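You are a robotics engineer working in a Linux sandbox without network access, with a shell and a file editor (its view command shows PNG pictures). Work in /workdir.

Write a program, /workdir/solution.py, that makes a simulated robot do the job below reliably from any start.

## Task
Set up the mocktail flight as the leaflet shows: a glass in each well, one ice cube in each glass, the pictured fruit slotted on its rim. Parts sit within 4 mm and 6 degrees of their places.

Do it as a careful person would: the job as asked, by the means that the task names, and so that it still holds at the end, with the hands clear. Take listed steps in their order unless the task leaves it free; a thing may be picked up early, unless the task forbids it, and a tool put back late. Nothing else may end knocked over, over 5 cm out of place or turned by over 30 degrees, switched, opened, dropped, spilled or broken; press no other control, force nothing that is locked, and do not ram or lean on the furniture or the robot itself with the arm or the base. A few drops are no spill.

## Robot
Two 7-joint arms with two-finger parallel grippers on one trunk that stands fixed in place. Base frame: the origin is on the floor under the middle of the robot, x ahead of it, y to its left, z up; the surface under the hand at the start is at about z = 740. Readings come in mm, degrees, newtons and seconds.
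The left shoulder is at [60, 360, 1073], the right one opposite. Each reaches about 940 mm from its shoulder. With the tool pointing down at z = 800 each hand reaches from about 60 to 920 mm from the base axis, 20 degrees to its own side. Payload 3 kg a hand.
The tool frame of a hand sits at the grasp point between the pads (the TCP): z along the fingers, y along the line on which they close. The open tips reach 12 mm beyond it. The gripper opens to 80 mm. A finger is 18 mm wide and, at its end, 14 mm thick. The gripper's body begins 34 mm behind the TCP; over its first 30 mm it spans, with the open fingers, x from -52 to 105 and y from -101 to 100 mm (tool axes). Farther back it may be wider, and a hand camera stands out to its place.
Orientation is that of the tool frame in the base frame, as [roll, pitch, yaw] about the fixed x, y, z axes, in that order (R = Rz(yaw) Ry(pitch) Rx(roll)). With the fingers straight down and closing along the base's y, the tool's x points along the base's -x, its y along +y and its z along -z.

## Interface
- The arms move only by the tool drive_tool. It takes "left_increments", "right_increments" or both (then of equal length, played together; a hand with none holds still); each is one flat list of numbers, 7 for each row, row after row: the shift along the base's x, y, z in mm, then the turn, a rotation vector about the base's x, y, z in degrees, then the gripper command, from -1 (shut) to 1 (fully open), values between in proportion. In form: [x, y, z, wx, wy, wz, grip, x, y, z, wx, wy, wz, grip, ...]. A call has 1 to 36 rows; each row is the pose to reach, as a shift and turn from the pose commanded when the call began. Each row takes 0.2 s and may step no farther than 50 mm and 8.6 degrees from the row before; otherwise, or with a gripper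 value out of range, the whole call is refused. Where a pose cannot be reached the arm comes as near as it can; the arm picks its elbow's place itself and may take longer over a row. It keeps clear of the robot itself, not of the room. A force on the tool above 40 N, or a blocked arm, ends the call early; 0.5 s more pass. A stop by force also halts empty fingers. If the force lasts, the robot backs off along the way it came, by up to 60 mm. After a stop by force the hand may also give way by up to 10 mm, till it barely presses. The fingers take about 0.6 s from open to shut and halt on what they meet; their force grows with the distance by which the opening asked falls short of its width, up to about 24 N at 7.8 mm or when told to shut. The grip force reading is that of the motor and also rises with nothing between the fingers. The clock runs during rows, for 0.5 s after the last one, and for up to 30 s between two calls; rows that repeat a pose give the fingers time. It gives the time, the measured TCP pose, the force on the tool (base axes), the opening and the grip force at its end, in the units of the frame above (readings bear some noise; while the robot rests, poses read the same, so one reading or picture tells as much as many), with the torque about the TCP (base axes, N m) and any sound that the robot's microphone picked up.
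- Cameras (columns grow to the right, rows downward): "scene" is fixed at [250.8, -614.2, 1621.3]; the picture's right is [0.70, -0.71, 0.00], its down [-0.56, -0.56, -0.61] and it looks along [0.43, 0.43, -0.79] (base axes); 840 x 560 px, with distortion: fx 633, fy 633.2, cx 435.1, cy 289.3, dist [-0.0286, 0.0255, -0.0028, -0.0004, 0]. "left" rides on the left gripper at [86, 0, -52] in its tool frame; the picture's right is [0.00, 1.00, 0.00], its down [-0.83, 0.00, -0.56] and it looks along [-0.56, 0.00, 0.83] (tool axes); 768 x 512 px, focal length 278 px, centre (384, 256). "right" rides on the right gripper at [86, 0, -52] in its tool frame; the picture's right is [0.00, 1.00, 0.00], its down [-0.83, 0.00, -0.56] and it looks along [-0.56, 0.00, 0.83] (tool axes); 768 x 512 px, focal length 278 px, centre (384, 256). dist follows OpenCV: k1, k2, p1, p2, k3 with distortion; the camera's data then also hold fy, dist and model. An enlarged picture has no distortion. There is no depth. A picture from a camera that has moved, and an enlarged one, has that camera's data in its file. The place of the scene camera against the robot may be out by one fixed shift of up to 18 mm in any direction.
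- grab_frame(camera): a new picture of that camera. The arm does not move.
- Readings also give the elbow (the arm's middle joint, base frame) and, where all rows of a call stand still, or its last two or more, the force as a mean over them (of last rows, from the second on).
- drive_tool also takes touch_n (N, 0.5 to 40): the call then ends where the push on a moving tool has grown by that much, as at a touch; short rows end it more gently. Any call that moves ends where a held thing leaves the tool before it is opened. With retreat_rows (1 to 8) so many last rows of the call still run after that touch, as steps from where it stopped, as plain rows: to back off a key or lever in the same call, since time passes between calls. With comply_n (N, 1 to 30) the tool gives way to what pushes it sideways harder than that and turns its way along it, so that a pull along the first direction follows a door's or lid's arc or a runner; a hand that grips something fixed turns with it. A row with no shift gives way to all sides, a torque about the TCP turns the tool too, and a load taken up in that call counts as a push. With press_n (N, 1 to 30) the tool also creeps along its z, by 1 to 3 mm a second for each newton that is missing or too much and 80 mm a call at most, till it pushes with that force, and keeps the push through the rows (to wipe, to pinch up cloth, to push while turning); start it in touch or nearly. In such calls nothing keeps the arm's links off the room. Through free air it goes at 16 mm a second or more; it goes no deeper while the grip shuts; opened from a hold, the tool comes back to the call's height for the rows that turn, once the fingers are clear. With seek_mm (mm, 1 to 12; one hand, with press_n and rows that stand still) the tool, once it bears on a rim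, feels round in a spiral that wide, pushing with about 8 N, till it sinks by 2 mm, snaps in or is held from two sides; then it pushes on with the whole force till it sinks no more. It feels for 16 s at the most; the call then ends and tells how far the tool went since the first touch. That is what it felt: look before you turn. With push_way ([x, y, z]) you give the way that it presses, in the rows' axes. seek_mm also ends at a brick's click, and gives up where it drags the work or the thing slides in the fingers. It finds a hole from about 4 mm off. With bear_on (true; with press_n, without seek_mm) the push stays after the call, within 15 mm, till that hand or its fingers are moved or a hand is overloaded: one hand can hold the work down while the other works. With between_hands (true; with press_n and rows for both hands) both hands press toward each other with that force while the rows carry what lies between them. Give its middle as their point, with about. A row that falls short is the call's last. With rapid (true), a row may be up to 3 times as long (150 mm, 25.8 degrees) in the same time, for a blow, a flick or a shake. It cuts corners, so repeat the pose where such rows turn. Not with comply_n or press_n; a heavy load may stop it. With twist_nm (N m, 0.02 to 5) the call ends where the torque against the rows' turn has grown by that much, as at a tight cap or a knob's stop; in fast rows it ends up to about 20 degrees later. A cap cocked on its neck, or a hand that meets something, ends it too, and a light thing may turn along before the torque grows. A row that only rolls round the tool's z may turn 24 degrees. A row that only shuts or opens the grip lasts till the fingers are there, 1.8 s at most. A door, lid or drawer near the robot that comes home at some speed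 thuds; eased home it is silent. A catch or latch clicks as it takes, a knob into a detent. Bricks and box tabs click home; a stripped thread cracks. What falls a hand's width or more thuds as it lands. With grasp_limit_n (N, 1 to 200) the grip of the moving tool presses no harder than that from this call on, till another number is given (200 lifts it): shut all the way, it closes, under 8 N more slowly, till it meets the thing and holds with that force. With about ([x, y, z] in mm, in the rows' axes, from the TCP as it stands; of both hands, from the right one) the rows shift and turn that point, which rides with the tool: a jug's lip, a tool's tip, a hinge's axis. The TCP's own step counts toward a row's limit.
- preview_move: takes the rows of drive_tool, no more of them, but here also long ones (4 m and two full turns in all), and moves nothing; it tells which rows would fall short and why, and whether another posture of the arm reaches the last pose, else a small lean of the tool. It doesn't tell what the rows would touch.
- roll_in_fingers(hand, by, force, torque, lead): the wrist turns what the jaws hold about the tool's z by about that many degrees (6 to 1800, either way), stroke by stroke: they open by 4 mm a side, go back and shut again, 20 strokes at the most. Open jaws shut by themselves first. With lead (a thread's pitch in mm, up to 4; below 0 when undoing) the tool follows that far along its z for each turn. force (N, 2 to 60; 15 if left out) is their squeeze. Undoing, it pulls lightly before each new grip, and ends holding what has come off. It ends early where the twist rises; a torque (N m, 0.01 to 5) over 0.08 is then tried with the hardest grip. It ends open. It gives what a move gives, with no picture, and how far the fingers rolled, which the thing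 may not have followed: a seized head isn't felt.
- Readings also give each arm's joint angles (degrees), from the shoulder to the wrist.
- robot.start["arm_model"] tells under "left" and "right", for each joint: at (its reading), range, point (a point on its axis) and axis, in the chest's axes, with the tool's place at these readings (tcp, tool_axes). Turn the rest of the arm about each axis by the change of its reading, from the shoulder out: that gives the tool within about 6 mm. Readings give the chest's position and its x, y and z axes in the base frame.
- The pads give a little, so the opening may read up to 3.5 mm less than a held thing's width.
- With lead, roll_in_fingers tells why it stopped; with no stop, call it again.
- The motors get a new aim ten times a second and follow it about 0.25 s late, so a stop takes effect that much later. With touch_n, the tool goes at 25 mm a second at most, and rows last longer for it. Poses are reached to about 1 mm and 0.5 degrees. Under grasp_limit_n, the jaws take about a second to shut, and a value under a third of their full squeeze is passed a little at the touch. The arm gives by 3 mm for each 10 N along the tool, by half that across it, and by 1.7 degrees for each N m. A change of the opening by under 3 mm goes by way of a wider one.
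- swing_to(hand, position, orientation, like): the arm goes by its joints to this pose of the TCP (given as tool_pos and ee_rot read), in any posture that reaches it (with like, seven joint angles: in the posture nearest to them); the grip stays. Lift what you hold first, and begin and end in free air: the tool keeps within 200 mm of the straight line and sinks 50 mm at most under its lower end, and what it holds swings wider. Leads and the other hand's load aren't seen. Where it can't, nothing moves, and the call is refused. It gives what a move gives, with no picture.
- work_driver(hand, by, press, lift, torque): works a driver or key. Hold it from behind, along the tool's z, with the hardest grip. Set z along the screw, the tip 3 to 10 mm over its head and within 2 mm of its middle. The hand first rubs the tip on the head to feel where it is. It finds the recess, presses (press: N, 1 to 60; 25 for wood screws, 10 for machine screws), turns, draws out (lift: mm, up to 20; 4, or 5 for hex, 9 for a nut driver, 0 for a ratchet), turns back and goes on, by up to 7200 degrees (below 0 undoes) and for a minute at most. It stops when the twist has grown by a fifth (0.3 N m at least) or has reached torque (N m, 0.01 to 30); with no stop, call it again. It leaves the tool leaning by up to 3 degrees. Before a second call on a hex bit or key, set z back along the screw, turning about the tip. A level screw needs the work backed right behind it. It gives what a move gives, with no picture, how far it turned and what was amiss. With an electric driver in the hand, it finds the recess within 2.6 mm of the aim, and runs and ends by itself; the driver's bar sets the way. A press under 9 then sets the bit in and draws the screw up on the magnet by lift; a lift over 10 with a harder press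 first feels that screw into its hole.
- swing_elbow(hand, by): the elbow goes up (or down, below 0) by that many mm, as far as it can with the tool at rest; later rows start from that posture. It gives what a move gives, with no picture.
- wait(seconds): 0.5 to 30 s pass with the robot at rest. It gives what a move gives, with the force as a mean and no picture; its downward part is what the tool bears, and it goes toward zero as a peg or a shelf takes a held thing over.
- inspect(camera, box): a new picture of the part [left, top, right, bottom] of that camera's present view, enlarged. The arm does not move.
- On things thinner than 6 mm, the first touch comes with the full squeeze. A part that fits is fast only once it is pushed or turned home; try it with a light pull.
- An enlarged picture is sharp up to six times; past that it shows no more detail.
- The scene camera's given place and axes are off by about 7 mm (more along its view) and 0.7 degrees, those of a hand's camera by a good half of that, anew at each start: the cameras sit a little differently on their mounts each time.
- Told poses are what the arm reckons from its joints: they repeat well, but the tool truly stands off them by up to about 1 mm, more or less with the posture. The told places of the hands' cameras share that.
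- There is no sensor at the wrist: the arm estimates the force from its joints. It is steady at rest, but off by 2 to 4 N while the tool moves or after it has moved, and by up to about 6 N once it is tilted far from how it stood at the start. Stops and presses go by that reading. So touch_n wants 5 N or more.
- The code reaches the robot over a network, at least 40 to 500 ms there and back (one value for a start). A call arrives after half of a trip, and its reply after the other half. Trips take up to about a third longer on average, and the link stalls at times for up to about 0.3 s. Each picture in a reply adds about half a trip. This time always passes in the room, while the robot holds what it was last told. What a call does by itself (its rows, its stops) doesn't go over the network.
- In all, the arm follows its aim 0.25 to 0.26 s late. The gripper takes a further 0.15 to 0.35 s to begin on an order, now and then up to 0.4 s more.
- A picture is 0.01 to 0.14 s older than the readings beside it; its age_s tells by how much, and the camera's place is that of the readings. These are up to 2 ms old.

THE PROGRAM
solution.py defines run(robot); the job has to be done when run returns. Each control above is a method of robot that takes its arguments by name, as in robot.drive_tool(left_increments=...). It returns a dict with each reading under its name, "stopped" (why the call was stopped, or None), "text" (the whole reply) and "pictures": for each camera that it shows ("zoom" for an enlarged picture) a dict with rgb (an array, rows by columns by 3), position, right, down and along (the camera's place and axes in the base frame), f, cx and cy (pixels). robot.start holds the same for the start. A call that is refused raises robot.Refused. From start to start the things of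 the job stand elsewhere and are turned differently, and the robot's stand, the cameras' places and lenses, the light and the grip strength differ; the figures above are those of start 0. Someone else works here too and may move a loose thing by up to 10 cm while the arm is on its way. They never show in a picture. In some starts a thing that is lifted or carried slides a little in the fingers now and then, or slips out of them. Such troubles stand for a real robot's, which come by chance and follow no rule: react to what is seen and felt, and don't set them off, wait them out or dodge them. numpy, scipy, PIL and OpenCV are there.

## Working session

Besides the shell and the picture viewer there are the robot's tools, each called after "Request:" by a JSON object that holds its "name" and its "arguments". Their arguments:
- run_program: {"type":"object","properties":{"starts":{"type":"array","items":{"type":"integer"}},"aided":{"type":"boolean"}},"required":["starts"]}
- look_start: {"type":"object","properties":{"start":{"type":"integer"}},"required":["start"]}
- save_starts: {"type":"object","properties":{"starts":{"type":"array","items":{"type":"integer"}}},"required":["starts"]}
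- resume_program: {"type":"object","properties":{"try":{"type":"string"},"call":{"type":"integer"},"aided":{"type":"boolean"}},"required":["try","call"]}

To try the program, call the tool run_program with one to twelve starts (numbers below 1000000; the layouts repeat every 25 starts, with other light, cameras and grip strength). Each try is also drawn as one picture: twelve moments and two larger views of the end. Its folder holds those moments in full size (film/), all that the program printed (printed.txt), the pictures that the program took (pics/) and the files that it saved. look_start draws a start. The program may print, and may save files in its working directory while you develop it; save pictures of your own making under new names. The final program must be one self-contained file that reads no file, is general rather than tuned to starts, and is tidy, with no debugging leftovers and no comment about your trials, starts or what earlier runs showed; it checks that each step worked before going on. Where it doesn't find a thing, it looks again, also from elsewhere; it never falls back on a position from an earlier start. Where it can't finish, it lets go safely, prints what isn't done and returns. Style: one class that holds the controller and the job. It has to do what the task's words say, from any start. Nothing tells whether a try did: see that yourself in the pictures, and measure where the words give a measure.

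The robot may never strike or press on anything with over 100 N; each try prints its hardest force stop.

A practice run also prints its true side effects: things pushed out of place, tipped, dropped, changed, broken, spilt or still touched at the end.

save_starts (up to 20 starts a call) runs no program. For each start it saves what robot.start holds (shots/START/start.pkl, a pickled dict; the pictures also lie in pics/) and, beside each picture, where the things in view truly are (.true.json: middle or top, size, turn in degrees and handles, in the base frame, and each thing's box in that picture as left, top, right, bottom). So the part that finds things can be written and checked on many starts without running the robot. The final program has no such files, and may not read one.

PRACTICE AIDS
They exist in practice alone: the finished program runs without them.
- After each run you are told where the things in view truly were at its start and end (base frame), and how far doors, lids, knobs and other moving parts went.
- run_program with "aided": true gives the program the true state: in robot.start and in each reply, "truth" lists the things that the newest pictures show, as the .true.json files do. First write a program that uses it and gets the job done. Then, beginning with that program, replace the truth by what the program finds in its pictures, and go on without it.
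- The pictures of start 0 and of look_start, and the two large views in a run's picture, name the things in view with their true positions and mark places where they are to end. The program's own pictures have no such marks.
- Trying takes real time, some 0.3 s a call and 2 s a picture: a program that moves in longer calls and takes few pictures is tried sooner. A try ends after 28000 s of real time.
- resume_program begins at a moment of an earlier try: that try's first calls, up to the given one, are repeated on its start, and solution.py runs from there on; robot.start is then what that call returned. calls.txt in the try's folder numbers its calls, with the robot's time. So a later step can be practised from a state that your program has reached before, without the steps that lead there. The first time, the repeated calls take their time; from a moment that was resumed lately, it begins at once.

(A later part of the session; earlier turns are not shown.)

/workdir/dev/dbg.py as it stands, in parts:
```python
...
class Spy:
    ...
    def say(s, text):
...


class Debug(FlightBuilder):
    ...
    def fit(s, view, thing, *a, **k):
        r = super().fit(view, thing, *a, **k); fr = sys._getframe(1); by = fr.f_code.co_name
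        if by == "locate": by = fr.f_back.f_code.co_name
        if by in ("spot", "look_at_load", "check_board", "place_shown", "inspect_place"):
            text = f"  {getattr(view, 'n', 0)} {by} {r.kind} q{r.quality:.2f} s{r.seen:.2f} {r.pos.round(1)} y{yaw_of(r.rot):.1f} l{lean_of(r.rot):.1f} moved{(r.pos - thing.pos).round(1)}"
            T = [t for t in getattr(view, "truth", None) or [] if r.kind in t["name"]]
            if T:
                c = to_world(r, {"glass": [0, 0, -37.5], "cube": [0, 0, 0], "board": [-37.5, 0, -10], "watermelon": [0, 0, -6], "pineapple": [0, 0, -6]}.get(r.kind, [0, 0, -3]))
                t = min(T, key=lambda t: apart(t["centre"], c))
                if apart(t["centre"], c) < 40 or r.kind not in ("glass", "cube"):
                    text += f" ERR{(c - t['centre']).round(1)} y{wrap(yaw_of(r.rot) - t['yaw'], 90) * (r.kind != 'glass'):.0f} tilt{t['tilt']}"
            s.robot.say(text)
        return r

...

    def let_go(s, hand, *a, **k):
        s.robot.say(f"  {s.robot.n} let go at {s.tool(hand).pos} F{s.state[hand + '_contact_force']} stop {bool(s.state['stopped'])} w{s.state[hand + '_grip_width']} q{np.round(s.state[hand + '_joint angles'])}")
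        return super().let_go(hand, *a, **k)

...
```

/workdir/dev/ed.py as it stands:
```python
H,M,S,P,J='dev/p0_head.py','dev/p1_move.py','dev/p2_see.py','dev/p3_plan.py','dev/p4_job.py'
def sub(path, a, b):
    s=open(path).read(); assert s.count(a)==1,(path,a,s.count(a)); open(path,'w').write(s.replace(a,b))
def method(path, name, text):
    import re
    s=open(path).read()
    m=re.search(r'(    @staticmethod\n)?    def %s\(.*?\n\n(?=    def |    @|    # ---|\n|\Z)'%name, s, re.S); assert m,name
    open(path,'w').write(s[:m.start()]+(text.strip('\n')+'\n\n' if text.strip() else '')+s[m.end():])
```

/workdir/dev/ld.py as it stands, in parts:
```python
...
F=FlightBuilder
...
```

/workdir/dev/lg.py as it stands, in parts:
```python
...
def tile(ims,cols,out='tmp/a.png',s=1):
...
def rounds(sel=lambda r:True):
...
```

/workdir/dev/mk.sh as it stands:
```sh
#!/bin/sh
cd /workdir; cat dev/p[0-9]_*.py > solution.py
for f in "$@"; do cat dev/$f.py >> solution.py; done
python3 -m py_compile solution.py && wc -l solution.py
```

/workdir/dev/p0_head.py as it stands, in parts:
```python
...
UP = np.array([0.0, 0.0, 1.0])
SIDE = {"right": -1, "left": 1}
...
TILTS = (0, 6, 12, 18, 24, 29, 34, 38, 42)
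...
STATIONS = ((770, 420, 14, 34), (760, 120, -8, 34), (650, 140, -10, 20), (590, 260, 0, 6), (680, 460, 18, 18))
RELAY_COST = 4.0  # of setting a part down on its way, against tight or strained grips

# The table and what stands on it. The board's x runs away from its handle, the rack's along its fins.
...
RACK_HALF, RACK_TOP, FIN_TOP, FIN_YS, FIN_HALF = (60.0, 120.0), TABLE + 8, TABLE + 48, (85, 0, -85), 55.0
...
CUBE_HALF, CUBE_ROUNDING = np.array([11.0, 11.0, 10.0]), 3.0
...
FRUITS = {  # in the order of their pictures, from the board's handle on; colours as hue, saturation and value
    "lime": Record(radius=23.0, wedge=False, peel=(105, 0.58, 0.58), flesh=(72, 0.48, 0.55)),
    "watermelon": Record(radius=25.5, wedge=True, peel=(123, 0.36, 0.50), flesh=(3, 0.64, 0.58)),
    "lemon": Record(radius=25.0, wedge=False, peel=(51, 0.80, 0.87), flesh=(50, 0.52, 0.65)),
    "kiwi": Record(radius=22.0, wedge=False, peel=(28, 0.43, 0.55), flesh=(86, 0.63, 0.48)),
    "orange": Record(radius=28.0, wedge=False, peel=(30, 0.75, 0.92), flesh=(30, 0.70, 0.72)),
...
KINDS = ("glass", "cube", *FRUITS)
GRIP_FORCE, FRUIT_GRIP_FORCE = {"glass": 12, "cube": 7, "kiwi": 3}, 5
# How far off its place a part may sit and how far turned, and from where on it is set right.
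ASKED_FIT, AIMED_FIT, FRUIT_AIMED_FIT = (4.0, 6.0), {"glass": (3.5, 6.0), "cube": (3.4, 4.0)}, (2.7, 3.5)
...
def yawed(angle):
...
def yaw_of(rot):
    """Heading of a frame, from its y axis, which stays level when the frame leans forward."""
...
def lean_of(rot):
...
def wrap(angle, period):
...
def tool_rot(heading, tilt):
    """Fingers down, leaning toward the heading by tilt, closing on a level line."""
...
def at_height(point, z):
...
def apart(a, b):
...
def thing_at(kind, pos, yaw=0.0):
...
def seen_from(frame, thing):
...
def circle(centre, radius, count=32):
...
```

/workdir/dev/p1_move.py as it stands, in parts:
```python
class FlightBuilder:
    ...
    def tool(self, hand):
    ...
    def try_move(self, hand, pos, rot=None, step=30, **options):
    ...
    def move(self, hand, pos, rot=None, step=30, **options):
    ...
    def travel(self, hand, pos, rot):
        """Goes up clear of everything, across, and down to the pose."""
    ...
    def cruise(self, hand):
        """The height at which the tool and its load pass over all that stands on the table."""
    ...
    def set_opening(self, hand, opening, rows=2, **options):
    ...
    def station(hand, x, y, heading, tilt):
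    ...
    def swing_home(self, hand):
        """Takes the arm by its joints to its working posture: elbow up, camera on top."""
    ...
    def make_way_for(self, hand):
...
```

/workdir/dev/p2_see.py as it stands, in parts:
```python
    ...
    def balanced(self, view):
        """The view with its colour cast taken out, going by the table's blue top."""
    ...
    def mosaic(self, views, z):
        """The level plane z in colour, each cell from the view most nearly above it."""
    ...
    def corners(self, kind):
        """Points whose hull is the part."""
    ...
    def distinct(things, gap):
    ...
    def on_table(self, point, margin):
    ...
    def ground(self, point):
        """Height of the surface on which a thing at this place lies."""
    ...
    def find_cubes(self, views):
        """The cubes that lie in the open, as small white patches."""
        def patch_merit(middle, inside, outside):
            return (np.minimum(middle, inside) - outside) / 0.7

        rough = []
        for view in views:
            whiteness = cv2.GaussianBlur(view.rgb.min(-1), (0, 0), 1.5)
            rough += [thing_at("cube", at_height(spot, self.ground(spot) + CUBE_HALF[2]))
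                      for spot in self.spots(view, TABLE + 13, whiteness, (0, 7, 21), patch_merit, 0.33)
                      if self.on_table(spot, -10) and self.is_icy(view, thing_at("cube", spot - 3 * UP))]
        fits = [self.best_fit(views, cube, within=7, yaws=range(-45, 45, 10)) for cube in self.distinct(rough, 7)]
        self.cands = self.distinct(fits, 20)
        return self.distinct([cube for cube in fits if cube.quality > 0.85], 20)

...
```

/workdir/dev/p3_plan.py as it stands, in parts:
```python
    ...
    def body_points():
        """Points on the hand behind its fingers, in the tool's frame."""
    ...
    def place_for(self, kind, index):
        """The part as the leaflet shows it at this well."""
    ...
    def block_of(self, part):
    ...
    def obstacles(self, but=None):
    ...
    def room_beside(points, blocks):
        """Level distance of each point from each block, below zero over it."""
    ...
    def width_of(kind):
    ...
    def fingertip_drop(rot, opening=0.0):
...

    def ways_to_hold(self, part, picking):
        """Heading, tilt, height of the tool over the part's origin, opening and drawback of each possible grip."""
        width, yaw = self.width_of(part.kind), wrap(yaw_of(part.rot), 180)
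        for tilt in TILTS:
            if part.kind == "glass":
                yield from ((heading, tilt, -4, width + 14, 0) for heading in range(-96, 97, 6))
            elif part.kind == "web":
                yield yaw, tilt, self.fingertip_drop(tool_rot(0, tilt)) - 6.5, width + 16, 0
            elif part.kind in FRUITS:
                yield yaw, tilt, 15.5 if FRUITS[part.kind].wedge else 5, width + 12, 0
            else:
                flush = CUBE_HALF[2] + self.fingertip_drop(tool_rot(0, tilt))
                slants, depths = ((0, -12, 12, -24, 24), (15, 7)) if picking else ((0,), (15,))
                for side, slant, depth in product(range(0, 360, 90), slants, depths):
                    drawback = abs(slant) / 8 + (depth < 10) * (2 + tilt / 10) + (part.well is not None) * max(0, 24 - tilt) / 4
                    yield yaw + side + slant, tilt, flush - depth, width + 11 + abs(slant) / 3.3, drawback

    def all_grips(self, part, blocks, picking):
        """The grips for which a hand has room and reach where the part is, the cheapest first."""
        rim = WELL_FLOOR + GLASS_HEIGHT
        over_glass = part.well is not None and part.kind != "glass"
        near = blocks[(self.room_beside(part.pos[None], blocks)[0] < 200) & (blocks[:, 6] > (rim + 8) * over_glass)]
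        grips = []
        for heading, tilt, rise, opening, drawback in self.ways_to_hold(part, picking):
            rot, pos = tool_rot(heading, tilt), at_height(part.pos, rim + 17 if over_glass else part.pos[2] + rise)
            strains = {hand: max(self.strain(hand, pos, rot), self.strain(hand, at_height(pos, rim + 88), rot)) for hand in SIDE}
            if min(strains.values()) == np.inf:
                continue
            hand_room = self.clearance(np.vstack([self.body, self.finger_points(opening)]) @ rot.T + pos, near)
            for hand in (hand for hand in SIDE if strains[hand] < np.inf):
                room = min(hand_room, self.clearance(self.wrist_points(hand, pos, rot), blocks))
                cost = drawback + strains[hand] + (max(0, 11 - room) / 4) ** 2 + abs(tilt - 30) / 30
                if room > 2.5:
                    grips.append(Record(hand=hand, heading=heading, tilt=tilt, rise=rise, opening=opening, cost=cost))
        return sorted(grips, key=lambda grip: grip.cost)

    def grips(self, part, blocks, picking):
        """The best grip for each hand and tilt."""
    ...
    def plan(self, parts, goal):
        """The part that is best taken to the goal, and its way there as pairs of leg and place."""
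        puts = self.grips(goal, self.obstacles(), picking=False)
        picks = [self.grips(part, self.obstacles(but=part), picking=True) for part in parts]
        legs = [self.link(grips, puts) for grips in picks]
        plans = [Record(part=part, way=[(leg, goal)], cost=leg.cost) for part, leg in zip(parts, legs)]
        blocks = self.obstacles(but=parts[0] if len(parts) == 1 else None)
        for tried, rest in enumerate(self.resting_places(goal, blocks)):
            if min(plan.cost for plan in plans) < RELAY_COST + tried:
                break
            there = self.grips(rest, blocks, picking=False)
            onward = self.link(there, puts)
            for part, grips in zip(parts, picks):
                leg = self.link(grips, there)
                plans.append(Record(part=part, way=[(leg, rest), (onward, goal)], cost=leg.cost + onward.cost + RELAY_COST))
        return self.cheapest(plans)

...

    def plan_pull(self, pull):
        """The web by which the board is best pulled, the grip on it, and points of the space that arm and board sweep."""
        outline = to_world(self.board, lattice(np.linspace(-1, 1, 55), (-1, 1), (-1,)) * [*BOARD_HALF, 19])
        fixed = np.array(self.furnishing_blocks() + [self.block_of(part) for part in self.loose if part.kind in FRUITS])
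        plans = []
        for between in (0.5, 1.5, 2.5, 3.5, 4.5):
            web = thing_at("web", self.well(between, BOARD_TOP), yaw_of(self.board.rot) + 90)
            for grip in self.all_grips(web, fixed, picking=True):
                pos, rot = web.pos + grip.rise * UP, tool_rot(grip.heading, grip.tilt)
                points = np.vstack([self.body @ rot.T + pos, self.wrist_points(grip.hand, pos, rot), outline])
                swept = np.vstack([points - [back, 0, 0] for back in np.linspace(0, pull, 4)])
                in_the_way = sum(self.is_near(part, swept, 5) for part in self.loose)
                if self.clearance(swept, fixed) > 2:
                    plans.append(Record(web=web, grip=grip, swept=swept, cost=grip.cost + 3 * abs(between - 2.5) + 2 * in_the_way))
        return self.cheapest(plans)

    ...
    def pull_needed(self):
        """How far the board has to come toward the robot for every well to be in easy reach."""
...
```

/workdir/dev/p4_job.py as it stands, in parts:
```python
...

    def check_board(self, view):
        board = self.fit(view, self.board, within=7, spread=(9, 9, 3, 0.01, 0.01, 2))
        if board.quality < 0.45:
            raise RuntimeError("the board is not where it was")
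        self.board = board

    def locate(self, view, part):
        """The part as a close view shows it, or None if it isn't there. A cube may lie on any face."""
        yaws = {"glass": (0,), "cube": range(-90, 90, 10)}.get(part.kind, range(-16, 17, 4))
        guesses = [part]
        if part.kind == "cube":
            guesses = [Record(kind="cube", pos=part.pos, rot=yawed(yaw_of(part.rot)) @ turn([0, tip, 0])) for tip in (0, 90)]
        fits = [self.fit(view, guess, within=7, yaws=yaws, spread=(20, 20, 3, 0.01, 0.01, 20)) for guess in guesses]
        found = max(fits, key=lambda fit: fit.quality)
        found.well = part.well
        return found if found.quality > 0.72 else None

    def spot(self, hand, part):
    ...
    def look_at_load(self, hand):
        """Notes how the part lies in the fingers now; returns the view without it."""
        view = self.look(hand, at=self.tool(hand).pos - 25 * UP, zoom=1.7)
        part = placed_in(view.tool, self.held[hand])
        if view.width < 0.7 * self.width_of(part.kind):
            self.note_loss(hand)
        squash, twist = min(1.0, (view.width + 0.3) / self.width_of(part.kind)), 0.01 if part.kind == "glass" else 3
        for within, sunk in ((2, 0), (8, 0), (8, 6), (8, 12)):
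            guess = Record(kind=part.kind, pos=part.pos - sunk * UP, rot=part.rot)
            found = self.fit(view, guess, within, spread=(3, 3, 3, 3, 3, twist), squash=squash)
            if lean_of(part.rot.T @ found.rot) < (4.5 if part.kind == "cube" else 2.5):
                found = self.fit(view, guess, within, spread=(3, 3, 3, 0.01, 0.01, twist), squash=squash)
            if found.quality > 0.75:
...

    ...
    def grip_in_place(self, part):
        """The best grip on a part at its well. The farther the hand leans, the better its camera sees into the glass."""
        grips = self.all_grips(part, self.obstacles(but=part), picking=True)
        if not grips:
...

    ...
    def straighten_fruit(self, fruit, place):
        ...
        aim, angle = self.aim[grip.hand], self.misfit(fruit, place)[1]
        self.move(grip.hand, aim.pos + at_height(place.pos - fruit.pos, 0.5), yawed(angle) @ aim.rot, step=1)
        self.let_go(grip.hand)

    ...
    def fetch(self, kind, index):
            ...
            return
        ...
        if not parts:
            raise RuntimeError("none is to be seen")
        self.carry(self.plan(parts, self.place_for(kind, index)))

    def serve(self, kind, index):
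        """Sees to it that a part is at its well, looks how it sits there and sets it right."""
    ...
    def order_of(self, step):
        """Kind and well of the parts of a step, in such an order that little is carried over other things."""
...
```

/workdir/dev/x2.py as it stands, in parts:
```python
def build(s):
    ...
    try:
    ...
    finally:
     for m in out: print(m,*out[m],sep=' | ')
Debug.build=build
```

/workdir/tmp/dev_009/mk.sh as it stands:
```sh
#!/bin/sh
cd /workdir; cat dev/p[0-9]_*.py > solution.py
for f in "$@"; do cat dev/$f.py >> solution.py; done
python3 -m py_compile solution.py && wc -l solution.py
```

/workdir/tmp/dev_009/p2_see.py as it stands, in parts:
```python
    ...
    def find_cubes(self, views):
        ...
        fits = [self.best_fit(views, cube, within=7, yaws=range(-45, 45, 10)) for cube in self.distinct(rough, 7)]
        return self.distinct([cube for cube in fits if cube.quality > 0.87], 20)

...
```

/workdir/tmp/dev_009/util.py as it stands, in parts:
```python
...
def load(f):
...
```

```bash
cd /workdir && cat tmp/evs.txt | cut -c1-200; cat tmp/err.txt | tail -5
```

```text
100 time 20.7922806429863
012_start26 | 23 | glass-1
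012_start26 | 63 | cubeq [ 544. -261.]0.97 [1056.  117.]0.78 n6
012_start26 | 346 | cubeq [ 543. -261.]0.98 [ 505. -458.]0.83 n1
012_start26 | 395 | watermelon-1
012_start26 | 415 | watermelon-1
012_start26 | 435 | watermelon-1
012_start27 | 23 | cubeq [ 528. -302.]0.93 [567. 238.]0.80 n6 | orangeq0.61
012_start27 | 116 | cubeq [ 529. -301.]0.90 [673. -83.]0.73 n6
016_start52 | 27 | cubeq [ 582. -489.]1.00 [678. -27.]0.83 n6
012_start28 | 23 | cubeq [635.  69.]1.00 [1058.  200.]0.81 n6
012_start29 | 23 | tray off 14 q0.84 | cubeq [ 558. -192.]1.00 [ 707. -278.]0.83 n6
012_start29 | 133 | tray off 14 q0.88
016_start54 | 27 | tray off 14 q0.93
016_start54 | 48 | tray off 14 q0.90
016_start54 | 285 | cubeq [ 559. -191.]1.00 [ 707. -279.]0.79 n3
016_start54 | 307 | leaflet off 34 q0.00
016_start54 | 362 | leaflet off 28 q0.00
012_start30 | 23 | cube-1 | cubeq [ 703. -172.]0.74 [ 547. -352.]0.72 n6
012_start30 | 133 | cube-1 | cubeq [ 547. -352.]0.77 [612. -99.]0.70 n6
016_start55 | 27 | table [ 462. -740.  642.] [ 512. -740.  642.]
016_start55 | 280 | cubeq [ 951. -394.]1.00 [901. 163.]0.88 n1
016_start55 | 304 | table [ 488. -742.  642.] [ 512. -740.  642.]
012_start33 | 23 | cube-2 | cubeq [ 539. -463.]0.77 [ 660. -381.]0.74 n6
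012_start33 | 131 | rack off 5 q0.64 | cubeq [ 524. -307.]0.91 [668. 605.]0.82 n6
016_start59 | 56 | cube-1 | cubeq [ 866. -518.]0.78 [ 686. -308.]0.72 n6
016_start59 | 234 | cubeq [ 711. -261.]0.93 [ 687. -306.]0.76 n5
016_start59 | 256 | cubeq [ 711. -262.]0.92 [ 598. -161.]0.71 n5
016_start59 | 349 | cubeq [ 711. -262.]0.92 [ 690. -226.]0.76 n4
016_start59 | 653 | kiwi-1
016_start59 | 675 | kiwi-1
012_start35 | 64 | cubeq [666.  58.]1.00 [1041. -133.]0.79 n6
016_start60 | 160 | cubeq [ 593. -105.]1.00 [1041. -136.]0.82 n6
016_start60 | 370 | cubeq [ 594. -107.]0.99 [733.  12.]0.79 n6
012_start37 | 23 | cubeq [ 545. -254.]1.00 [ 606. -168.]0.79 n6
012_start37 | 214 | cubeq [ 894. -420.]1.00 [ 708. -382.]0.80 n4
016_start62 | 27 | cubeq [ 546. -255.]1.00 [530. 288.]0.79 n6
016_start62 | 242 | cubeq [ 894. -421.]1.00 [ 708. -369.]0.83 n3
016_start63 | 27 | cubeq [563.  -2.]1.00 [ 723. -280.]0.79 n6
016_start63 | 72 | cubeq [563.  -2.]1.00 [701. -76.]0.88 n6
016_start63 | 140 | cubeq [562.  -2.]1.00 [1005.  155.]0.86 n6
016_start63 | 256 | cubeq [563.  -3.]1.00 [ 716. -216.]0.80 n6
```

```bash
cd /workdir && ls runs/019_start63 runs/019_start63/pics | head -20; sed -i "s/print(m,\*out\[m\],sep=' | ')/print(m,' | '.join(out[m]))/" dev/x2.py; sh dev/mk.sh dbg x2
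```

```text
runs/019_start63:
calls.txt
dbg.txt
film
film.png
log.pkl
pics
printed.txt
solution.py

runs/019_start63/pics:
000_left.json
000_left.png
000_right.json
000_right.png
000_scene.json
000_scene.png
006_right.json
006_right.png
012_right.json
1573 solution.py
```

Request:
{"name": "run_program", "arguments": {"starts": [63], "aided": true}}

```text
start 63: the program ran to its end; ended at 600 s after 397 calls; force stops 0; side effects: none; picture: runs/020_start63/film.png
truly, at the start (base frame, mm): flight board middle [869.0, -9.0, 750.0], turned -89.0 degrees; tasting glass middle [742.0, 25.0, 777.0], turned 30.0 degrees; small ice cube middle [563.0, -2.0, 750.0], turned 172.0 degrees; lime wheel middle [690.0, -96.0, 785.0], turned -84.0 degrees; tasting glass middle [590.0, 156.0, 777.0], turned 50.0 degrees; small ice cube middle [883.0, -380.0, 750.0], turned 10.0 degrees; watermelon wedge middle [619.0, -104.0, 782.0], turned -84.0 degrees; tasting glass middle [735.0, 242.0, 777.0], turned -94.0 degrees; small ice cube middle [824.0, -382.0, 750.0], turned -122.0 degrees; lemon wheel middle [708.0, -265.0, 785.0], turned -84.0 degrees; tasting glass middle [613.0, 341.0, 777.0], turned 66.0 degrees; small ice cube middle [556.0, -201.0, 750.0], turned 87.0 degrees; kiwi slice middle [627.0, -188.0, 785.0], turned -84.0 degrees; tasting glass middle [854.0, 364.0, 777.0], turned 112.0 degrees; small ice cube middle [712.0, -364.0, 754.0], turned -110.0 degrees; orange wheel middle [636.0, -273.0, 785.0], turned -84.0 degrees
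truly, at the end (base frame, mm): flight board middle [869.0, -9.0, 750.0], turned -89.0 degrees; tasting glass middle [742.0, 25.0, 777.0], turned 30.0 degrees; small ice cube middle [563.0, -2.0, 750.0], turned 172.0 degrees; lime wheel middle [690.0, -96.0, 785.0], turned -84.0 degrees; tasting glass middle [590.0, 156.0, 777.0], turned 50.0 degrees; small ice cube middle [883.0, -380.0, 750.0], turned 10.0 degrees; watermelon wedge middle [619.0, -104.0, 782.0], turned -84.0 degrees; tasting glass middle [735.0, 242.0, 777.0], turned -94.0 degrees; small ice cube middle [805.0, -512.0, 750.0], turned 166.0 degrees; lemon wheel middle [708.0, -265.0, 785.0], turned -84.0 degrees; tasting glass middle [613.0, 341.0, 777.0], turned 66.0 degrees; small ice cube middle [556.0, -201.0, 750.0], turned 87.0 degrees; kiwi slice middle [627.0, -188.0, 785.0], turned -84.0 degrees; tasting glass middle [854.0, 364.0, 777.0], turned 112.0 degrees; small ice cube middle [712.0, -364.0, 754.0], turned -110.0 degrees; orange wheel middle [636.0, -273.0, 785.0], turned -84.0 degrees
A 0:e-0,-0 w0.0 d49,0 t0 | 24:e0,0 w21.8 d-2,0 t0 | -24:e-0,0 w21.8 d-1,0 t0 | 29:e0,0 w21.8 d-8,0 t0 | -29:e-0,0 w22.0 d0,0 t0 | 24:e1,-0 w21.8 d0,0 t0 | -24:e-0,0 w21.8 d0,0 t0 | 29:e0,-0 w21.8 d2,0 t0 | -29:e0,-0 w21.5 d22,0 t1
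B 24:e-0,-1 w22.0 d-13,0 t0 | -24:e0,0 w21.8 d-1,0 t0 | 29:e1,0 w22.0 d-2,0 t0 | -29:e0,-0 w22.0 d1,0 t1 | 24:e-0,-0 w0.0 d-29,0 t0 | -24:e0,-0 w22.0 d0,0 t0 | 29:e-0,0 w0.0 d31,0 t0 | -29:e0,0 w21.8 d20,0 t0
C 24:e-0,-0 w0.0 d-25,0 t0 | -24:e0,1 w21.8 d13,0 t0 | 29:e0,0 w21.8 d-1,0 t0 | -29:e1,0 w21.8 d-1,0 t0 | 24:e0,-1 w21.8 d1,0 t0 | -24:e0,1 w21.8 d0,0 t0 | 29:e-0,0 w21.8 d8,0 t1 | -29:e0,0 w21.8 d7,0 t0
D 24:e0,0 w22.0 d2,0 t0 | -24:e0,1 w0.0 d-49,0 t0 | 29:e-0,0 w21.8 d1,0 t0 | -29:e0,-1 w21.8 d-1,0 t0 | 24:e0,1 w21.8 d8,0 t0 | -24:e0,0 w21.8 d0,0 t0 | 29:e0,0 w22.0 d0,0 t0 | -29:e0,1 w22.0 d-11,0 t0
E 24:e0,-0 w21.8 d14,0 t0 | -24:e0,-0 w21.5 d13,0 t0 | 29:e1,0 w21.8 d-2,0 t0 | -29:e-0,-0 w0.0 d-26,0 t0 | 24:e0,-0 w21.2 d-19,0 t0 | -24:e0,1 w21.8 d-1,0 t0 | 29:e0,-0 w22.0 d-1,0 t0 | -29:e-0,-0 w21.8 d10,0 t0
```

```bash
cd /workdir && cat > dev/x2.py <<'E'


def build(s):
    hand='right'
    for h in SIDE: s.swing_home(h)
    home=np.array([795.,-510,760])
    def cube(p=home):
        s.robot.grab_frame(camera=hand)
        c=min([t for t in s.robot.truth if 'cube' in t['name'] and apart(t['centre'],(883,-380))>6],key=lambda c:apart(c['centre'],p))
        return np.array(c['centre'],float),c['yaw'],c['tilt']
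    s.travel(hand,*s.station(hand,*STATIONS[0]))
    out={}
    def down(slant,op=41):
        p,yaw,_=cube(); hd=wrap(yaw+slant+35,90)-35; rot=tool_rot(hd,34); s.opening[hand]=op
        s.try_move(hand,p+45*UP,rot,step=20)
        if op>10: s.try_move(hand,p+10*UP,rot,step=8)
        return p,hd,rot
    def up():
        s.set_opening(hand,41,rows=4); s.try_move(hand,s.aim[hand].pos+35*UP,step=15)
    def rep(p,hd):
        q,y,t=cube(p); d=(q-p)@yawed(hd); return f"w{s.state['right_grip_width']} d{d[0]:.0f},{d[1]:.0f} a{wrap(hd-y,90):.0f} t{t:.0f}"
    try:
     for meth,slant in [(m,a) for m in 'FFGHI' for a in (24,-24,30,-30)]:
        while apart(cube()[0],home)>22:
            down(0); s.set_opening(hand,0,rows=6,grasp_limit_n=7); s.try_move(hand,s.aim[hand].pos+25*UP); s.try_move(hand,home+25*UP,step=15); s.try_move(hand,home,step=8); up()
        p,hd,rot=down(slant,4 if meth=='H' else 41); r=[]
        if meth=='F':
            s.set_opening(hand,0,rows=6,grasp_limit_n=1.2); r.append(rep(p,hd)+f" F{s.state['right_grip_force']}")
        if meth=='I':
            for op in (29,25.9,22.8):
                s.set_opening(hand,op,rows=4,grasp_limit_n=200); r.append(rep(p,hd)+f" F{s.state['right_grip_force']}")
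        if meth=='G':
            for push in (12,6,6):
                s.try_move(hand,s.aim[hand].pos+rot[:,1]*push*(1 if abs(slant)<25 else -1),step=2); r.append(rep(p,hd))
        if meth=='H':
            s.try_move(hand,p+(10+s.fingertip_drop(rot)-1.2)*UP,step=3); r.append(str(s.state['right_contact_force']))
            s.try_move(hand,s.aim[hand].pos-yawed(hd)[:,0]*15*np.sign(slant),step=2); r.append(rep(p,hd)); s.try_move(hand,s.aim[hand].pos+8*UP,step=4)
        up(); r.append('end '+rep(p,hd)[6:])
        out.setdefault(meth,[]).append(f"{slant}: "+'; '.join(r))
    finally:
     for m in out: print(m,'\n  '.join(out[m]))
Debug.build=build
E
sh dev/mk.sh dbg x2
```

```text
1584 solution.py
```

Request:
{"name": "run_program", "arguments": {"starts": [63], "aided": true}}

```text
start 63: the program ran to its end; ended at 341 s after 259 calls; force stops 0; side effects: none; picture: runs/021_start63/film.png
truly, at the start (base frame, mm): flight board middle [869.0, -9.0, 750.0], turned -89.0 degrees; tasting glass middle [742.0, 25.0, 777.0], turned 30.0 degrees; small ice cube middle [563.0, -2.0, 750.0], turned 172.0 degrees; lime wheel middle [690.0, -96.0, 785.0], turned -84.0 degrees; tasting glass middle [590.0, 156.0, 777.0], turned 50.0 degrees; small ice cube middle [883.0, -380.0, 750.0], turned 10.0 degrees; watermelon wedge middle [619.0, -104.0, 782.0], turned -84.0 degrees; tasting glass middle [735.0, 242.0, 777.0], turned -94.0 degrees; small ice cube middle [824.0, -382.0, 750.0], turned -122.0 degrees; lemon wheel middle [708.0, -265.0, 785.0], turned -84.0 degrees; tasting glass middle [613.0, 341.0, 777.0], turned 66.0 degrees; small ice cube middle [556.0, -201.0, 750.0], turned 87.0 degrees; kiwi slice middle [627.0, -188.0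, 785.0], turned -84.0 degrees; tasting glass middle [854.0, 364.0, 777.0], turned 112.0 degrees; small ice cube middle [712.0, -364.0, 754.0], turned -110.0 degrees; orange wheel middle [636.0, -273.0, 785.0], turned -84.0 degrees
truly, at the end (base frame, mm): flight board middle [869.0, -9.0, 750.0], turned -89.0 degrees; tasting glass middle [742.0, 25.0, 777.0], turned 30.0 degrees; small ice cube middle [563.0, -2.0, 750.0], turned 172.0 degrees; lime wheel middle [690.0, -96.0, 785.0], turned -84.0 degrees; tasting glass middle [590.0, 156.0, 777.0], turned 50.0 degrees; small ice cube middle [883.0, -380.0, 750.0], turned 10.0 degrees; watermelon wedge middle [619.0, -104.0, 782.0], turned -84.0 degrees; tasting glass middle [735.0, 242.0, 777.0], turned -94.0 degrees; small ice cube middle [789.0, -507.0, 750.0], turned -108.0 degrees; lemon wheel middle [708.0, -265.0, 785.0], turned -84.0 degrees; tasting glass middle [613.0, 341.0, 777.0], turned 66.0 degrees; small ice cube middle [556.0, -201.0, 750.0], turned 87.0 degrees; kiwi slice middle [627.0, -188.0, 785.0], turned -84.0 degrees; tasting glass middle [854.0, 364.0, 777.0], turned 112.0 degrees; small ice cube middle [712.0, -364.0, 754.0], turned -110.0 degrees; orange wheel middle [636.0, -273.0, 785.0], turned -84.0 degrees
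F 24: w22.0 d0,0 a0 t0 F5.0; end d0,0 a0 t0
  -24: w22.0 d-1,0 a0 t1 F4.9; end d-1,0 a0 t0
  30: w22.0 d0,0 a0 t0 F4.4; end d0,0 a0 t0
  -30: w22.0 d1,-0 a0 t0 F4.5; end d1,-0 a0 t0
  24: w22.0 d-14,0 a0 t0 F4.8; end d-14,0 a0 t0
  -24: w22.0 d0,0 a0 t0 F4.4; end d0,0 a0 t0
  30: w0.0 d-52,15 a-14 t0 F27.9; end d-52,15 a-14 t0
  -30: w22.0 d5,1 a0 t0 F4.2; end d5,1 a0 t0
G 24: w41.0 d0,-6 a22 t0; w41.0 d1,-11 a19 t0; w41.0 d1,-17 a15 t0; end d1,-17 a15 t0
  -24: w41.0 d-1,-6 a-21 t0; w41.0 d-2,-12 a-18 t0; w41.0 d-2,-18 a-15 t0; end d-2,-18 a-15 t0
  30: w40.8 d-1,7 a27 t0; w40.8 d-1,13 a25 t0; w40.8 d-1,19 a22 t0; end d-1,19 a22 t0
  -30: w40.8 d-0,6 a-28 t0; w40.8 d0,12 a-26 t0; w40.8 d2,18 a-24 t0; end d2,18 a-24 t0
H 24: [-1.4, -1.0, -0.3]; w5.0 d-15,0 a24 t0; end d-15,0 a24 t0
  -24: [0.2, -0.4, 1.8]; w4.0 d15,-1 a-24 t0; end d15,-1 a-24 t0
  30: [-1.1, -0.7, 4.4]; w3.5 d-16,-0 a30 t0; end d-17,-1 a30 t0
  -30: [1.4, -1.4, 2.5]; w4.0 d16,0 a-30 t0; end d16,0 a-30 t0
I 24: w29.0 d0,0 a24 t0 F0.1; w26.0 d-1,0 a-10 t0 F0.0; w23.0 d-7,1 a3 t0 F0.0; end d-7,1 a3 t0
  -24: w29.0 d1,0 a-24 t0 F0.1; w26.0 d0,0 a11 t0 F0.0; w23.0 d2,1 a-3 t0 F0.1; end d2,1 a-3 t0
  30: w29.0 d-11,-0 a9 t0 F0.0; w26.0 d-11,-0 a9 t0 F0.2; w23.0 d-10,-0 a3 t0 F0.0; end d-10,-0 a3 t0
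  -30: w29.0 d0,0 a-21 t0 F0.2; w26.0 d0,0 a-1 t0 F0.0; w23.0 d0,0 a-1 t0 F0.1; end d0,0 a-1 t0
```

```bash
cd /workdir && cat > tmp/e.py <<'E'
exec(open('dev/ed.py').read())
sub(S,"        self.cands = self.distinct(fits, 20)\n","")
sub(S,"cube.quality > 0.85","cube.quality > 0.87")
sub(H,'''GRIP_FORCE, FRUIT_GRIP_FORCE = {"glass": 12, "cube": 7, "kiwi": 3}, 5
''','''GRIP_FORCE, FRUIT_GRIP_FORCE, FRUIT_SQUEEZE = {"glass": 12, "cube": 7}, 5, 6.0
''')
sub(H,'''RELAY_COST = 4.0  # of setting a part down on its way, against tight or strained grips
''','''# What it costs to set a part down on its way, and to slide a cube first, against tight or strained grips.
RELAY_COST, SLIDE_COST = 4.0, 1.0
''')
# planning
method(P,'ways_to_hold','''
    def ways_to_hold(self, part, purpose):
        """Heading, tilt, height of the tool over the part's origin, opening and drawback of each possible grip."""
        width, yaw = self.width_of(part.kind), wrap(yaw_of(part.rot), 180)
        for tilt in TILTS:
            drop = self.fingertip_drop(tool_rot(0, tilt))
            if part.kind == "glass":
                yield from ((heading, tilt, -4, width + 14, 0) for heading in range(-96, 97, 6))
            elif part.kind == "web":
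                yield yaw, tilt, drop - 6.5, width + 16, 0
            elif part.kind in FRUITS:
                yield yaw, tilt, 15.5 if FRUITS[part.kind].wedge else 5, width + 12, 0
            elif purpose == "slide":
                if not 0 < tilt < 24:
                    yield from ((heading, tilt, CUBE_HALF[2] + drop, 4, 0) for heading in range(-120, 121, 10))
            else:
                slants, depths = ((0, -12, 12, -24, 24), (15, 7)) if purpose == "pick" else ((0,), (15,))
                for side, slant, depth in product(range(0, 360, 90), slants, depths):
                    rise, opening = CUBE_HALF[2] + drop - depth, width + 11 + abs(slant) / 3.3
                    yield yaw + side + slant, tilt, rise, opening, abs(slant) / 2.7 + (depth < 10) * (3 + tilt / 10)
''')
s=open(P).read()
s=s.replace("picking=True",'"pick"').replace("picking=False",'"put"').replace("blocks, picking)","blocks, purpose)").replace("ways_to_hold(part, picking)","ways_to_hold(part, purpose)")
open(P,'w').write(s)
s=open(J).read().replace("picking=True",'"pick"'); open(J,'w').write(s)
sub(P,'''    def plan_pull(self, pull):''','''    def pick_cost(self, part, blocks):
        return min((grip.cost for grip in self.all_grips(part, blocks, "put")), default=np.inf)

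    def plan_slide(self, cubes):
        """Where no cube can be gripped squarely and with ease: the one that is best slid to where it can, or None."""
        best = Record(cost=min(self.pick_cost(cube, self.obstacles(but=cube)) for cube in cubes), part=None)
        for cube in cubes if best.cost > 2.5 else ():
            blocks = self.obstacles(but=cube)
            higher = blocks[blocks[:, 6] > self.ground(cube.pos) + 1]
            touches = {(grip.hand, grip.heading, grip.tilt): grip for grip in self.all_grips(cube, blocks, "slide")}
            for distance, direction in product((15, 30, 50, 75), circle([0, 0, 0], 1, 12)):
                place = Record(kind="cube", pos=cube.pos + distance * direction, rot=cube.rot, well=None)
                track = np.linspace(cube.pos, place.pos, 9)[1:]
                swept = (track[:, None] + self.corners("cube") @ cube.rot.T).reshape(-1, 3)
                if (self.room_beside(swept, higher).min() < 0.5 or not self.on_table(place.pos, 25)
                        or any(self.ground(point) != self.ground(cube.pos) for point in track)):
                    continue
                cost = SLIDE_COST + distance / 50
                cost += self.pick_cost(place, blocks) if cost < best.cost else 0
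                for end in self.all_grips(place, blocks, "slide") if cost < best.cost else ():
                    start = touches.get((end.hand, end.heading, end.tilt))
                    if start and cost + max(start.cost, end.cost) / 3 < best.cost:
                        best = Record(part=cube, grip=start, place=place, cost=cost + max(start.cost, end.cost) / 3)
        return best if best.part else None

    def plan_pull(self, pull):''')
# handling
method(J,'check_board','''
    def check_board(self, view):
        fits = [self.fit(view, self.board, within, spread=(9, 9, 3, 0.01, 0.01, 2)) for within in (0, 7)]
        board = fits[fits[1].quality > fits[0].quality + 0.03]
        if board.quality < 0.45:
            raise RuntimeError("the board is not where it was")
        self.board = board
'''.replace("fits[fits[1].quality > fits[0].quality + 0.03]","fits[1] if fits[1].quality > fits[0].quality + 0.03 else fits[0]"))
sub(J,"found = max(fits, key=lambda fit: fit.quality)\n","found = max(fits, key=lambda fit: fit.quality - 0.02 * (lean_of(fit.rot) > 45))\n")
method(J,'grasp','''
    def approach(self, part, grip):
        """Goes over the part and looks at it once more."""
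        hand = grip.hand
        self.make_way_for(hand)
        self.opening[hand] = min(self.width_of(part.kind) + 26, 80.0)
        self.travel(hand, at_height(part.pos, self.cruise(hand)), tool_rot(grip.heading, grip.tilt))
        found = self.spot(hand, part)
        if part.kind == "cube":
            self.move(hand, found.pos + 48 * UP, step=15)
            found = self.spot(hand, found)
        return found

    def holds(self, hand, kind):
        width, force = self.state[hand + "_grip_width"], self.state[hand + "_grip_force"]
        return force > 0.7 and 0.78 * self.width_of(kind) < width < self.width_of(kind) + 1.5

    def grasp(self, part, grip):
        """Shuts the fingers on the part; on a fruit no farther than a soft one bears."""
        hand, kind, found = grip.hand, part.kind, self.approach(part, grip)
        heading = grip.heading + (kind != "glass") * wrap(yaw_of(found.rot) - yaw_of(part.rot), 90)
        rot = tool_rot(heading, grip.tilt)
        self.opening[hand] = grip.opening
        self.move(hand, at_height(found.pos, self.block_of(found)[6] + 20), rot, step=8)
        self.move(hand, found.pos + grip.rise * UP, rot, step=5, touch_n=9)
        opening = self.width_of(kind) - FRUIT_SQUEEZE if kind in FRUITS else 0.0
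        self.set_opening(hand, opening, rows=6, grasp_limit_n=GRIP_FORCE.get(kind, FRUIT_GRIP_FORCE))
        if not self.holds(hand, kind):
            self.set_opening(hand, opening, rows=5)
        if not self.holds(hand, kind):
            raise RuntimeError(f"the fingers missed the {kind}")
        gripped = thing_at(kind, found.pos - (found.pos - self.tool(hand).pos) @ rot[:, 1] * rot[:, 1], heading)
        gripped.well = part.well
        self.held[hand], self.way_back[hand] = seen_from(self.tool(hand), gripped), (gripped, grip)

    def slide_cube(self, cube, grip, place):
        """Draws a cube along with the fingertips resting on its top."""
        hand, found = grip.hand, self.approach(cube, grip)
        level = self.ground(found.pos) + abs(found.rot[2]) @ CUBE_HALF + grip.rise
        self.opening[hand] = grip.opening
        self.move(hand, at_height(found.pos, level + 7), step=5)
        self.try_move(hand, at_height(found.pos, level - 1.8), step=2, touch_n=6)
        self.move(hand, at_height(place.pos, self.aim[hand].pos[2]), step=3)
        self.move(hand, self.aim[hand].pos + 8 * UP, step=3)
        self.opening[hand] = 48.0
        self.move(hand, place.pos + 60 * UP, step=8)
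        vars(cube).update(vars(self.spot(hand, place)))
''')
sub(J,'''        if view.width < 0.7 * self.width_of(part.kind):
''','''        if not self.holds(hand, part.kind):
''')
sub(J,"((2, 0), (8, 0), (8, 6), (8, 12))","((2, 0), (8, 0), (8, 6), (8, 12), (15, 0))")
method(J,'misfit','''
    def way_to(self, part, place):
        """The level shift that takes a part to its place. The rim holds a fruit's slot, so that it can only be off along the rim."""
        way = at_height(place.pos - part.pos, 0)
        return way @ place.rot[:, 0] * place.rot[:, 0] if part.kind in FRUITS and np.linalg.norm(way) < 6 else way

    def misfit(self, part, place):
        """How far a part sits from its place, going by its glass or by its well, and by how much it has to be turned."""
        shift = max(np.linalg.norm(self.way_to(part, aim)) for aim in (place, self.place_for(part.kind, place.well)))
        return np.array([shift, (part.kind != "glass") * wrap(yaw_of(place.rot) - yaw_of(part.rot), 90)])
''')
sub(J,"aim.pos + at_height(place.pos - fruit.pos, 0.5),","aim.pos + self.way_to(fruit, place) + 0.5 * UP,")
sub(J,'''            raise RuntimeError("none is to be seen")
''','''            raise RuntimeError("none is to be seen")
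        if kind == "cube" and (slide := self.plan_slide(parts)):
            self.slide_cube(slide.part, slide.grip, slide.place)
''')
sub('dev/dbg.py','''    def let_go(s''','''    def slide_cube(s, cube, grip, place):
        s.robot.say(f"{s.robot.n} SLIDE {cube.pos.round()} to {place.pos.round()} {grip.hand} h{grip.heading} t{grip.tilt} c{grip.cost:.1f}")
        return super().slide_cube(cube, grip, place)

    def let_go(s''')
E
python tmp/e.py && sh dev/mk.sh dbg && export OMP_NUM_THREADS=1 && cat > tmp/q.py <<'E'
exec(open('dev/lg.py').read())
part=int(sys.argv[1])
O=[o for p in (0,1) for o in pickle.load(open(f'tmp/ev{p}.pkl','rb'))]
seen={}
for o in sorted(O,key=lambda o:(o['run'],o['n'])):
    if sum(p.kind=='cube' for p in o['loose'])==6 and o['board']: seen[int(o['run'][9:])%25]=o
for lay,o in sorted(seen.items())[part::2]:
    f=F.__new__(F); f.body=f.body_points()
    for k in ('board','rack','tray','leaflet','table'): setattr(f,k,o[k])
    f.board.pos=f.board.pos-[f.pull_needed(),0,0]
    f.loose=[p for p in o['loose'] if p.kind!='glass']; f.placed={('glass',i) for i in range(6)}; out=[]; t=time.time()
    for kind,i in f.order_of('cube'):
        parts=[p for p in f.loose if p.kind=='cube']
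        if sl:=f.plan_slide(parts):
            out.append(f'SL{sl.part.pos[:2].round()}{(sl.place.pos-sl.part.pos)[:2].round()} was{f.pick_cost(sl.part,f.obstacles(but=sl.part)):.1f} g{sl.grip.cost:.1f}'); sl.part.pos=sl.place.pos
        try: pl=f.plan(parts,f.place_for(kind,i))
        except RuntimeError: out.append('FAIL'); break
        g=pl.way[0][0].pick; out.append(f"{len(pl.way)}:c{g.cost:.1f}s{wrap(g.heading-yaw_of(pl.part.rot),90):.0f}")
        f.loose=[p for p in f.loose if p is not pl.part]; f.placed.add((kind,i))
    print(lay,f'{time.time()-t:.0f}s',*out,flush=True)
E
(timeout 560 python tmp/q.py 0 > tmp/o1 2>&1 &) ; timeout 560 python tmp/q.py 1; sleep 20; cat tmp/o1
```

```text
1607 solution.py
1 18s 1:c0.7s0 2:c0.1s0 2:c0.2s0 2:c0.3s0 SL[ 746. -366.][ 26. -15.] wasinf g0.4 1:c0.2s0 SL[ 749. -314.][ 25. -43.] wasinf g1.0 1:c0.1s0
3 12s 1:c0.0s0 1:c0.6s0 2:c1.2s0 2:c1.2s0 SL[ 863. -232.][  0. -30.] wasinf g0.0 2:c0.2s0 SL[ 803. -233.][30.  0.] wasinf g0.0 1:c0.0s0
5 11s 2:c0.1s0 1:c0.7s0 1:c0.5s0 1:c0.8s0 SL[ 547. -352.][-26.  15.] wasinf g0.0 1:c0.2s0 SL[ 933. -395.][-30.   0.] was6.2 g1.1 1:c0.3s0
7 16s 2:c0.0s0 2:c0.0s0 2:c0.7s0 1:c1.9s0 SL[ 680. -395.][ 0. 15.] wasinf g0.0 1:c0.5s0 SL[ 624. -337.][  0. -15.] was3.8 g0.2 1:c0.7s0
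9 8s 2:c0.0s0 2:c0.0s0 2:c0.0s0 1:c1.8s0 1:c0.1s0 1:c0.4s0
11 12s 2:c0.0s0 2:c0.2s0 1:c0.5s0 1:c0.8s0 1:c1.8s0 SL[ 601. -415.][ 26. -15.] wasinf g1.1 1:c1.0s0
13 14s 1:c0.0s0 1:c0.1s0 1:c0.3s0 2:c1.7s0 SL[ 883. -379.][-15. -26.] wasinf g0.2 1:c0.1s0 SL[ 712. -364.][-25. -43.] wasinf g0.2 1:c0.3s0
0 10s 1:c0.5s0 2:c0.2s0 1:c1.0s0 1:c0.0s0 1:c1.3s0 1:c2.1s0
2 10s 1:c5.4s-12 2:c0.2s0 1:c1.5s-0 1:c0.4s0 1:c1.1s0 SL[ 582. -398.][25. 43.] wasinf g0.1 1:c0.6s0
4 15s 1:c0.3s0 2:c0.0s0 1:c0.4s0 SL[ 610. -401.][15.  0.] wasinf g0.0 1:c0.7s0 SL[ 630. -450.][ 0. 30.] wasinf g0.1 1:c0.5s0 SL[ 595. -359.][ 38. -65.] wasinf g0.3 1:c0.6s0
6 23s 1:c0.0s-0 1:c1.9s0 1:c1.6s0 SL[ 641. -469.][-15.  26.] wasinf g0.0 1:c0.3s0 SL[ 573. -398.][ 65. -38.] wasinf g0.3 1:c0.3s0 SL[ 745. -281.][ -8. -13.] wasinf g1.2 1:c1.8s0
8 11s 1:c0.4s0 2:c0.0s0 1:c0.0s0 1:c0.2s0 SL[ 680. -543.][ 0. 30.] wasinf g0.0 1:c0.3s0 1:c8.9s-12
10 20s 1:c0.4s-0 1:c2.8s0 2:c0.1s0 SL[ 819. -361.][ 15. -26.] wasinf g0.0 2:c0.2s-0 SL[666.  58.][-8. 13.] was4.9 g0.1 2:c0.7s0 SL[ 782. -198.][ 26. -15.] was4.8 g1.0 1:c0.0s0
12 7s 1:c0.2s0 2:c0.0s0 1:c0.7s-0 1:c0.1s-0 1:c0.0s0 1:c0.1s0
14 12s 2:c0.2s0 1:c1.4s0 1:c1.1s0 SL[ 705. -514.][-13.   8.] was3.3 g0.0 1:c0.3s0 SL[ 860. -585.][-50.   0.] wasinf g0.0 1:c0.4s0 1:c4.6s12
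```

```bash
cd /workdir && export OMP_NUM_THREADS=1 && cat > tmp/r.py <<'E'
exec(open('dev/lg.py').read())
O=[o for p in (0,1) for o in pickle.load(open(f'tmp/ev{p}.pkl','rb'))]
seen={}
for o in sorted(O,key=lambda o:(o['run'],o['n'])):
    if sum(p.kind=='cube' for p in o['loose'])==6 and o['board']: seen[int(o['run'][9:])%25]=o
for l,o in sorted(seen.items()): print(l,o['table'].min(0),o['table'].max(0),round(cv2.minAreaRect(o['table'])[2],1))
ims=[]
for l in (8,14,5):
  o=seen[l]
  for r,f,V in rounds(lambda r:(r['run'],r['n'])==(o['run'],o['n'])):
    cells,im=f.mosaic([f.balanced(v) for v in V],RACK_TOP+8); ims.append(np.uint8(np.clip(im[::-1,::-1],0,255))[40:,430:].copy())
    print(l,[p.pos[:2].round() for p in o['loose'] if p.kind=='cube'])
tile(ims,3)
E
python tmp/r.py
```

```text
0 [ 514. -740.] [1118.  642.] 90.0
1 [ 514. -738.] [1118.  642.] 90.0
2 [ 514. -642.] [1118.  738.] -0.0
3 [ 564. -594.] [1118.  786.] 90.0
4 [ 512. -690.] [1118.  690.] 90.0
5 [ 462. -740.] [1118.  642.] 90.0
6 [ 514. -690.] [1118.  690.] 90.0
7 [ 512. -690.] [1118.  692.] 90.0
8 [ 514. -786.] [1118.  594.] 90.0
9 [ 514. -690.] [1118.  690.] 90.0
10 [ 560. -594.] [1118.  788.] -0.0
11 [ 518. -738.] [1118.  642.] 0.0
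12 [ 512. -788.] [1118.  594.] 90.0
13 [ 514. -692.] [1118.  692.] 90.0
14 [ 514. -788.] [1118.  594.] -0.0
8 [array([ 680., -543.]), array([ 777., -501.]), array([ 797., -414.]), array([ 861., -372.]), array([ 523., -307.]), array([ 540., -461.])]
14 [array([ 705., -514.]), array([ 844., -461.]), array([ 860., -585.]), array([ 902., -493.]), array([ 529., -324.]), array([ 526., -539.])]
5 [array([ 569., -509.]), array([ 598., -579.]), array([ 793., -430.]), array([ 803., -380.]), array([ 933., -395.]), array([ 547., -352.])]
```

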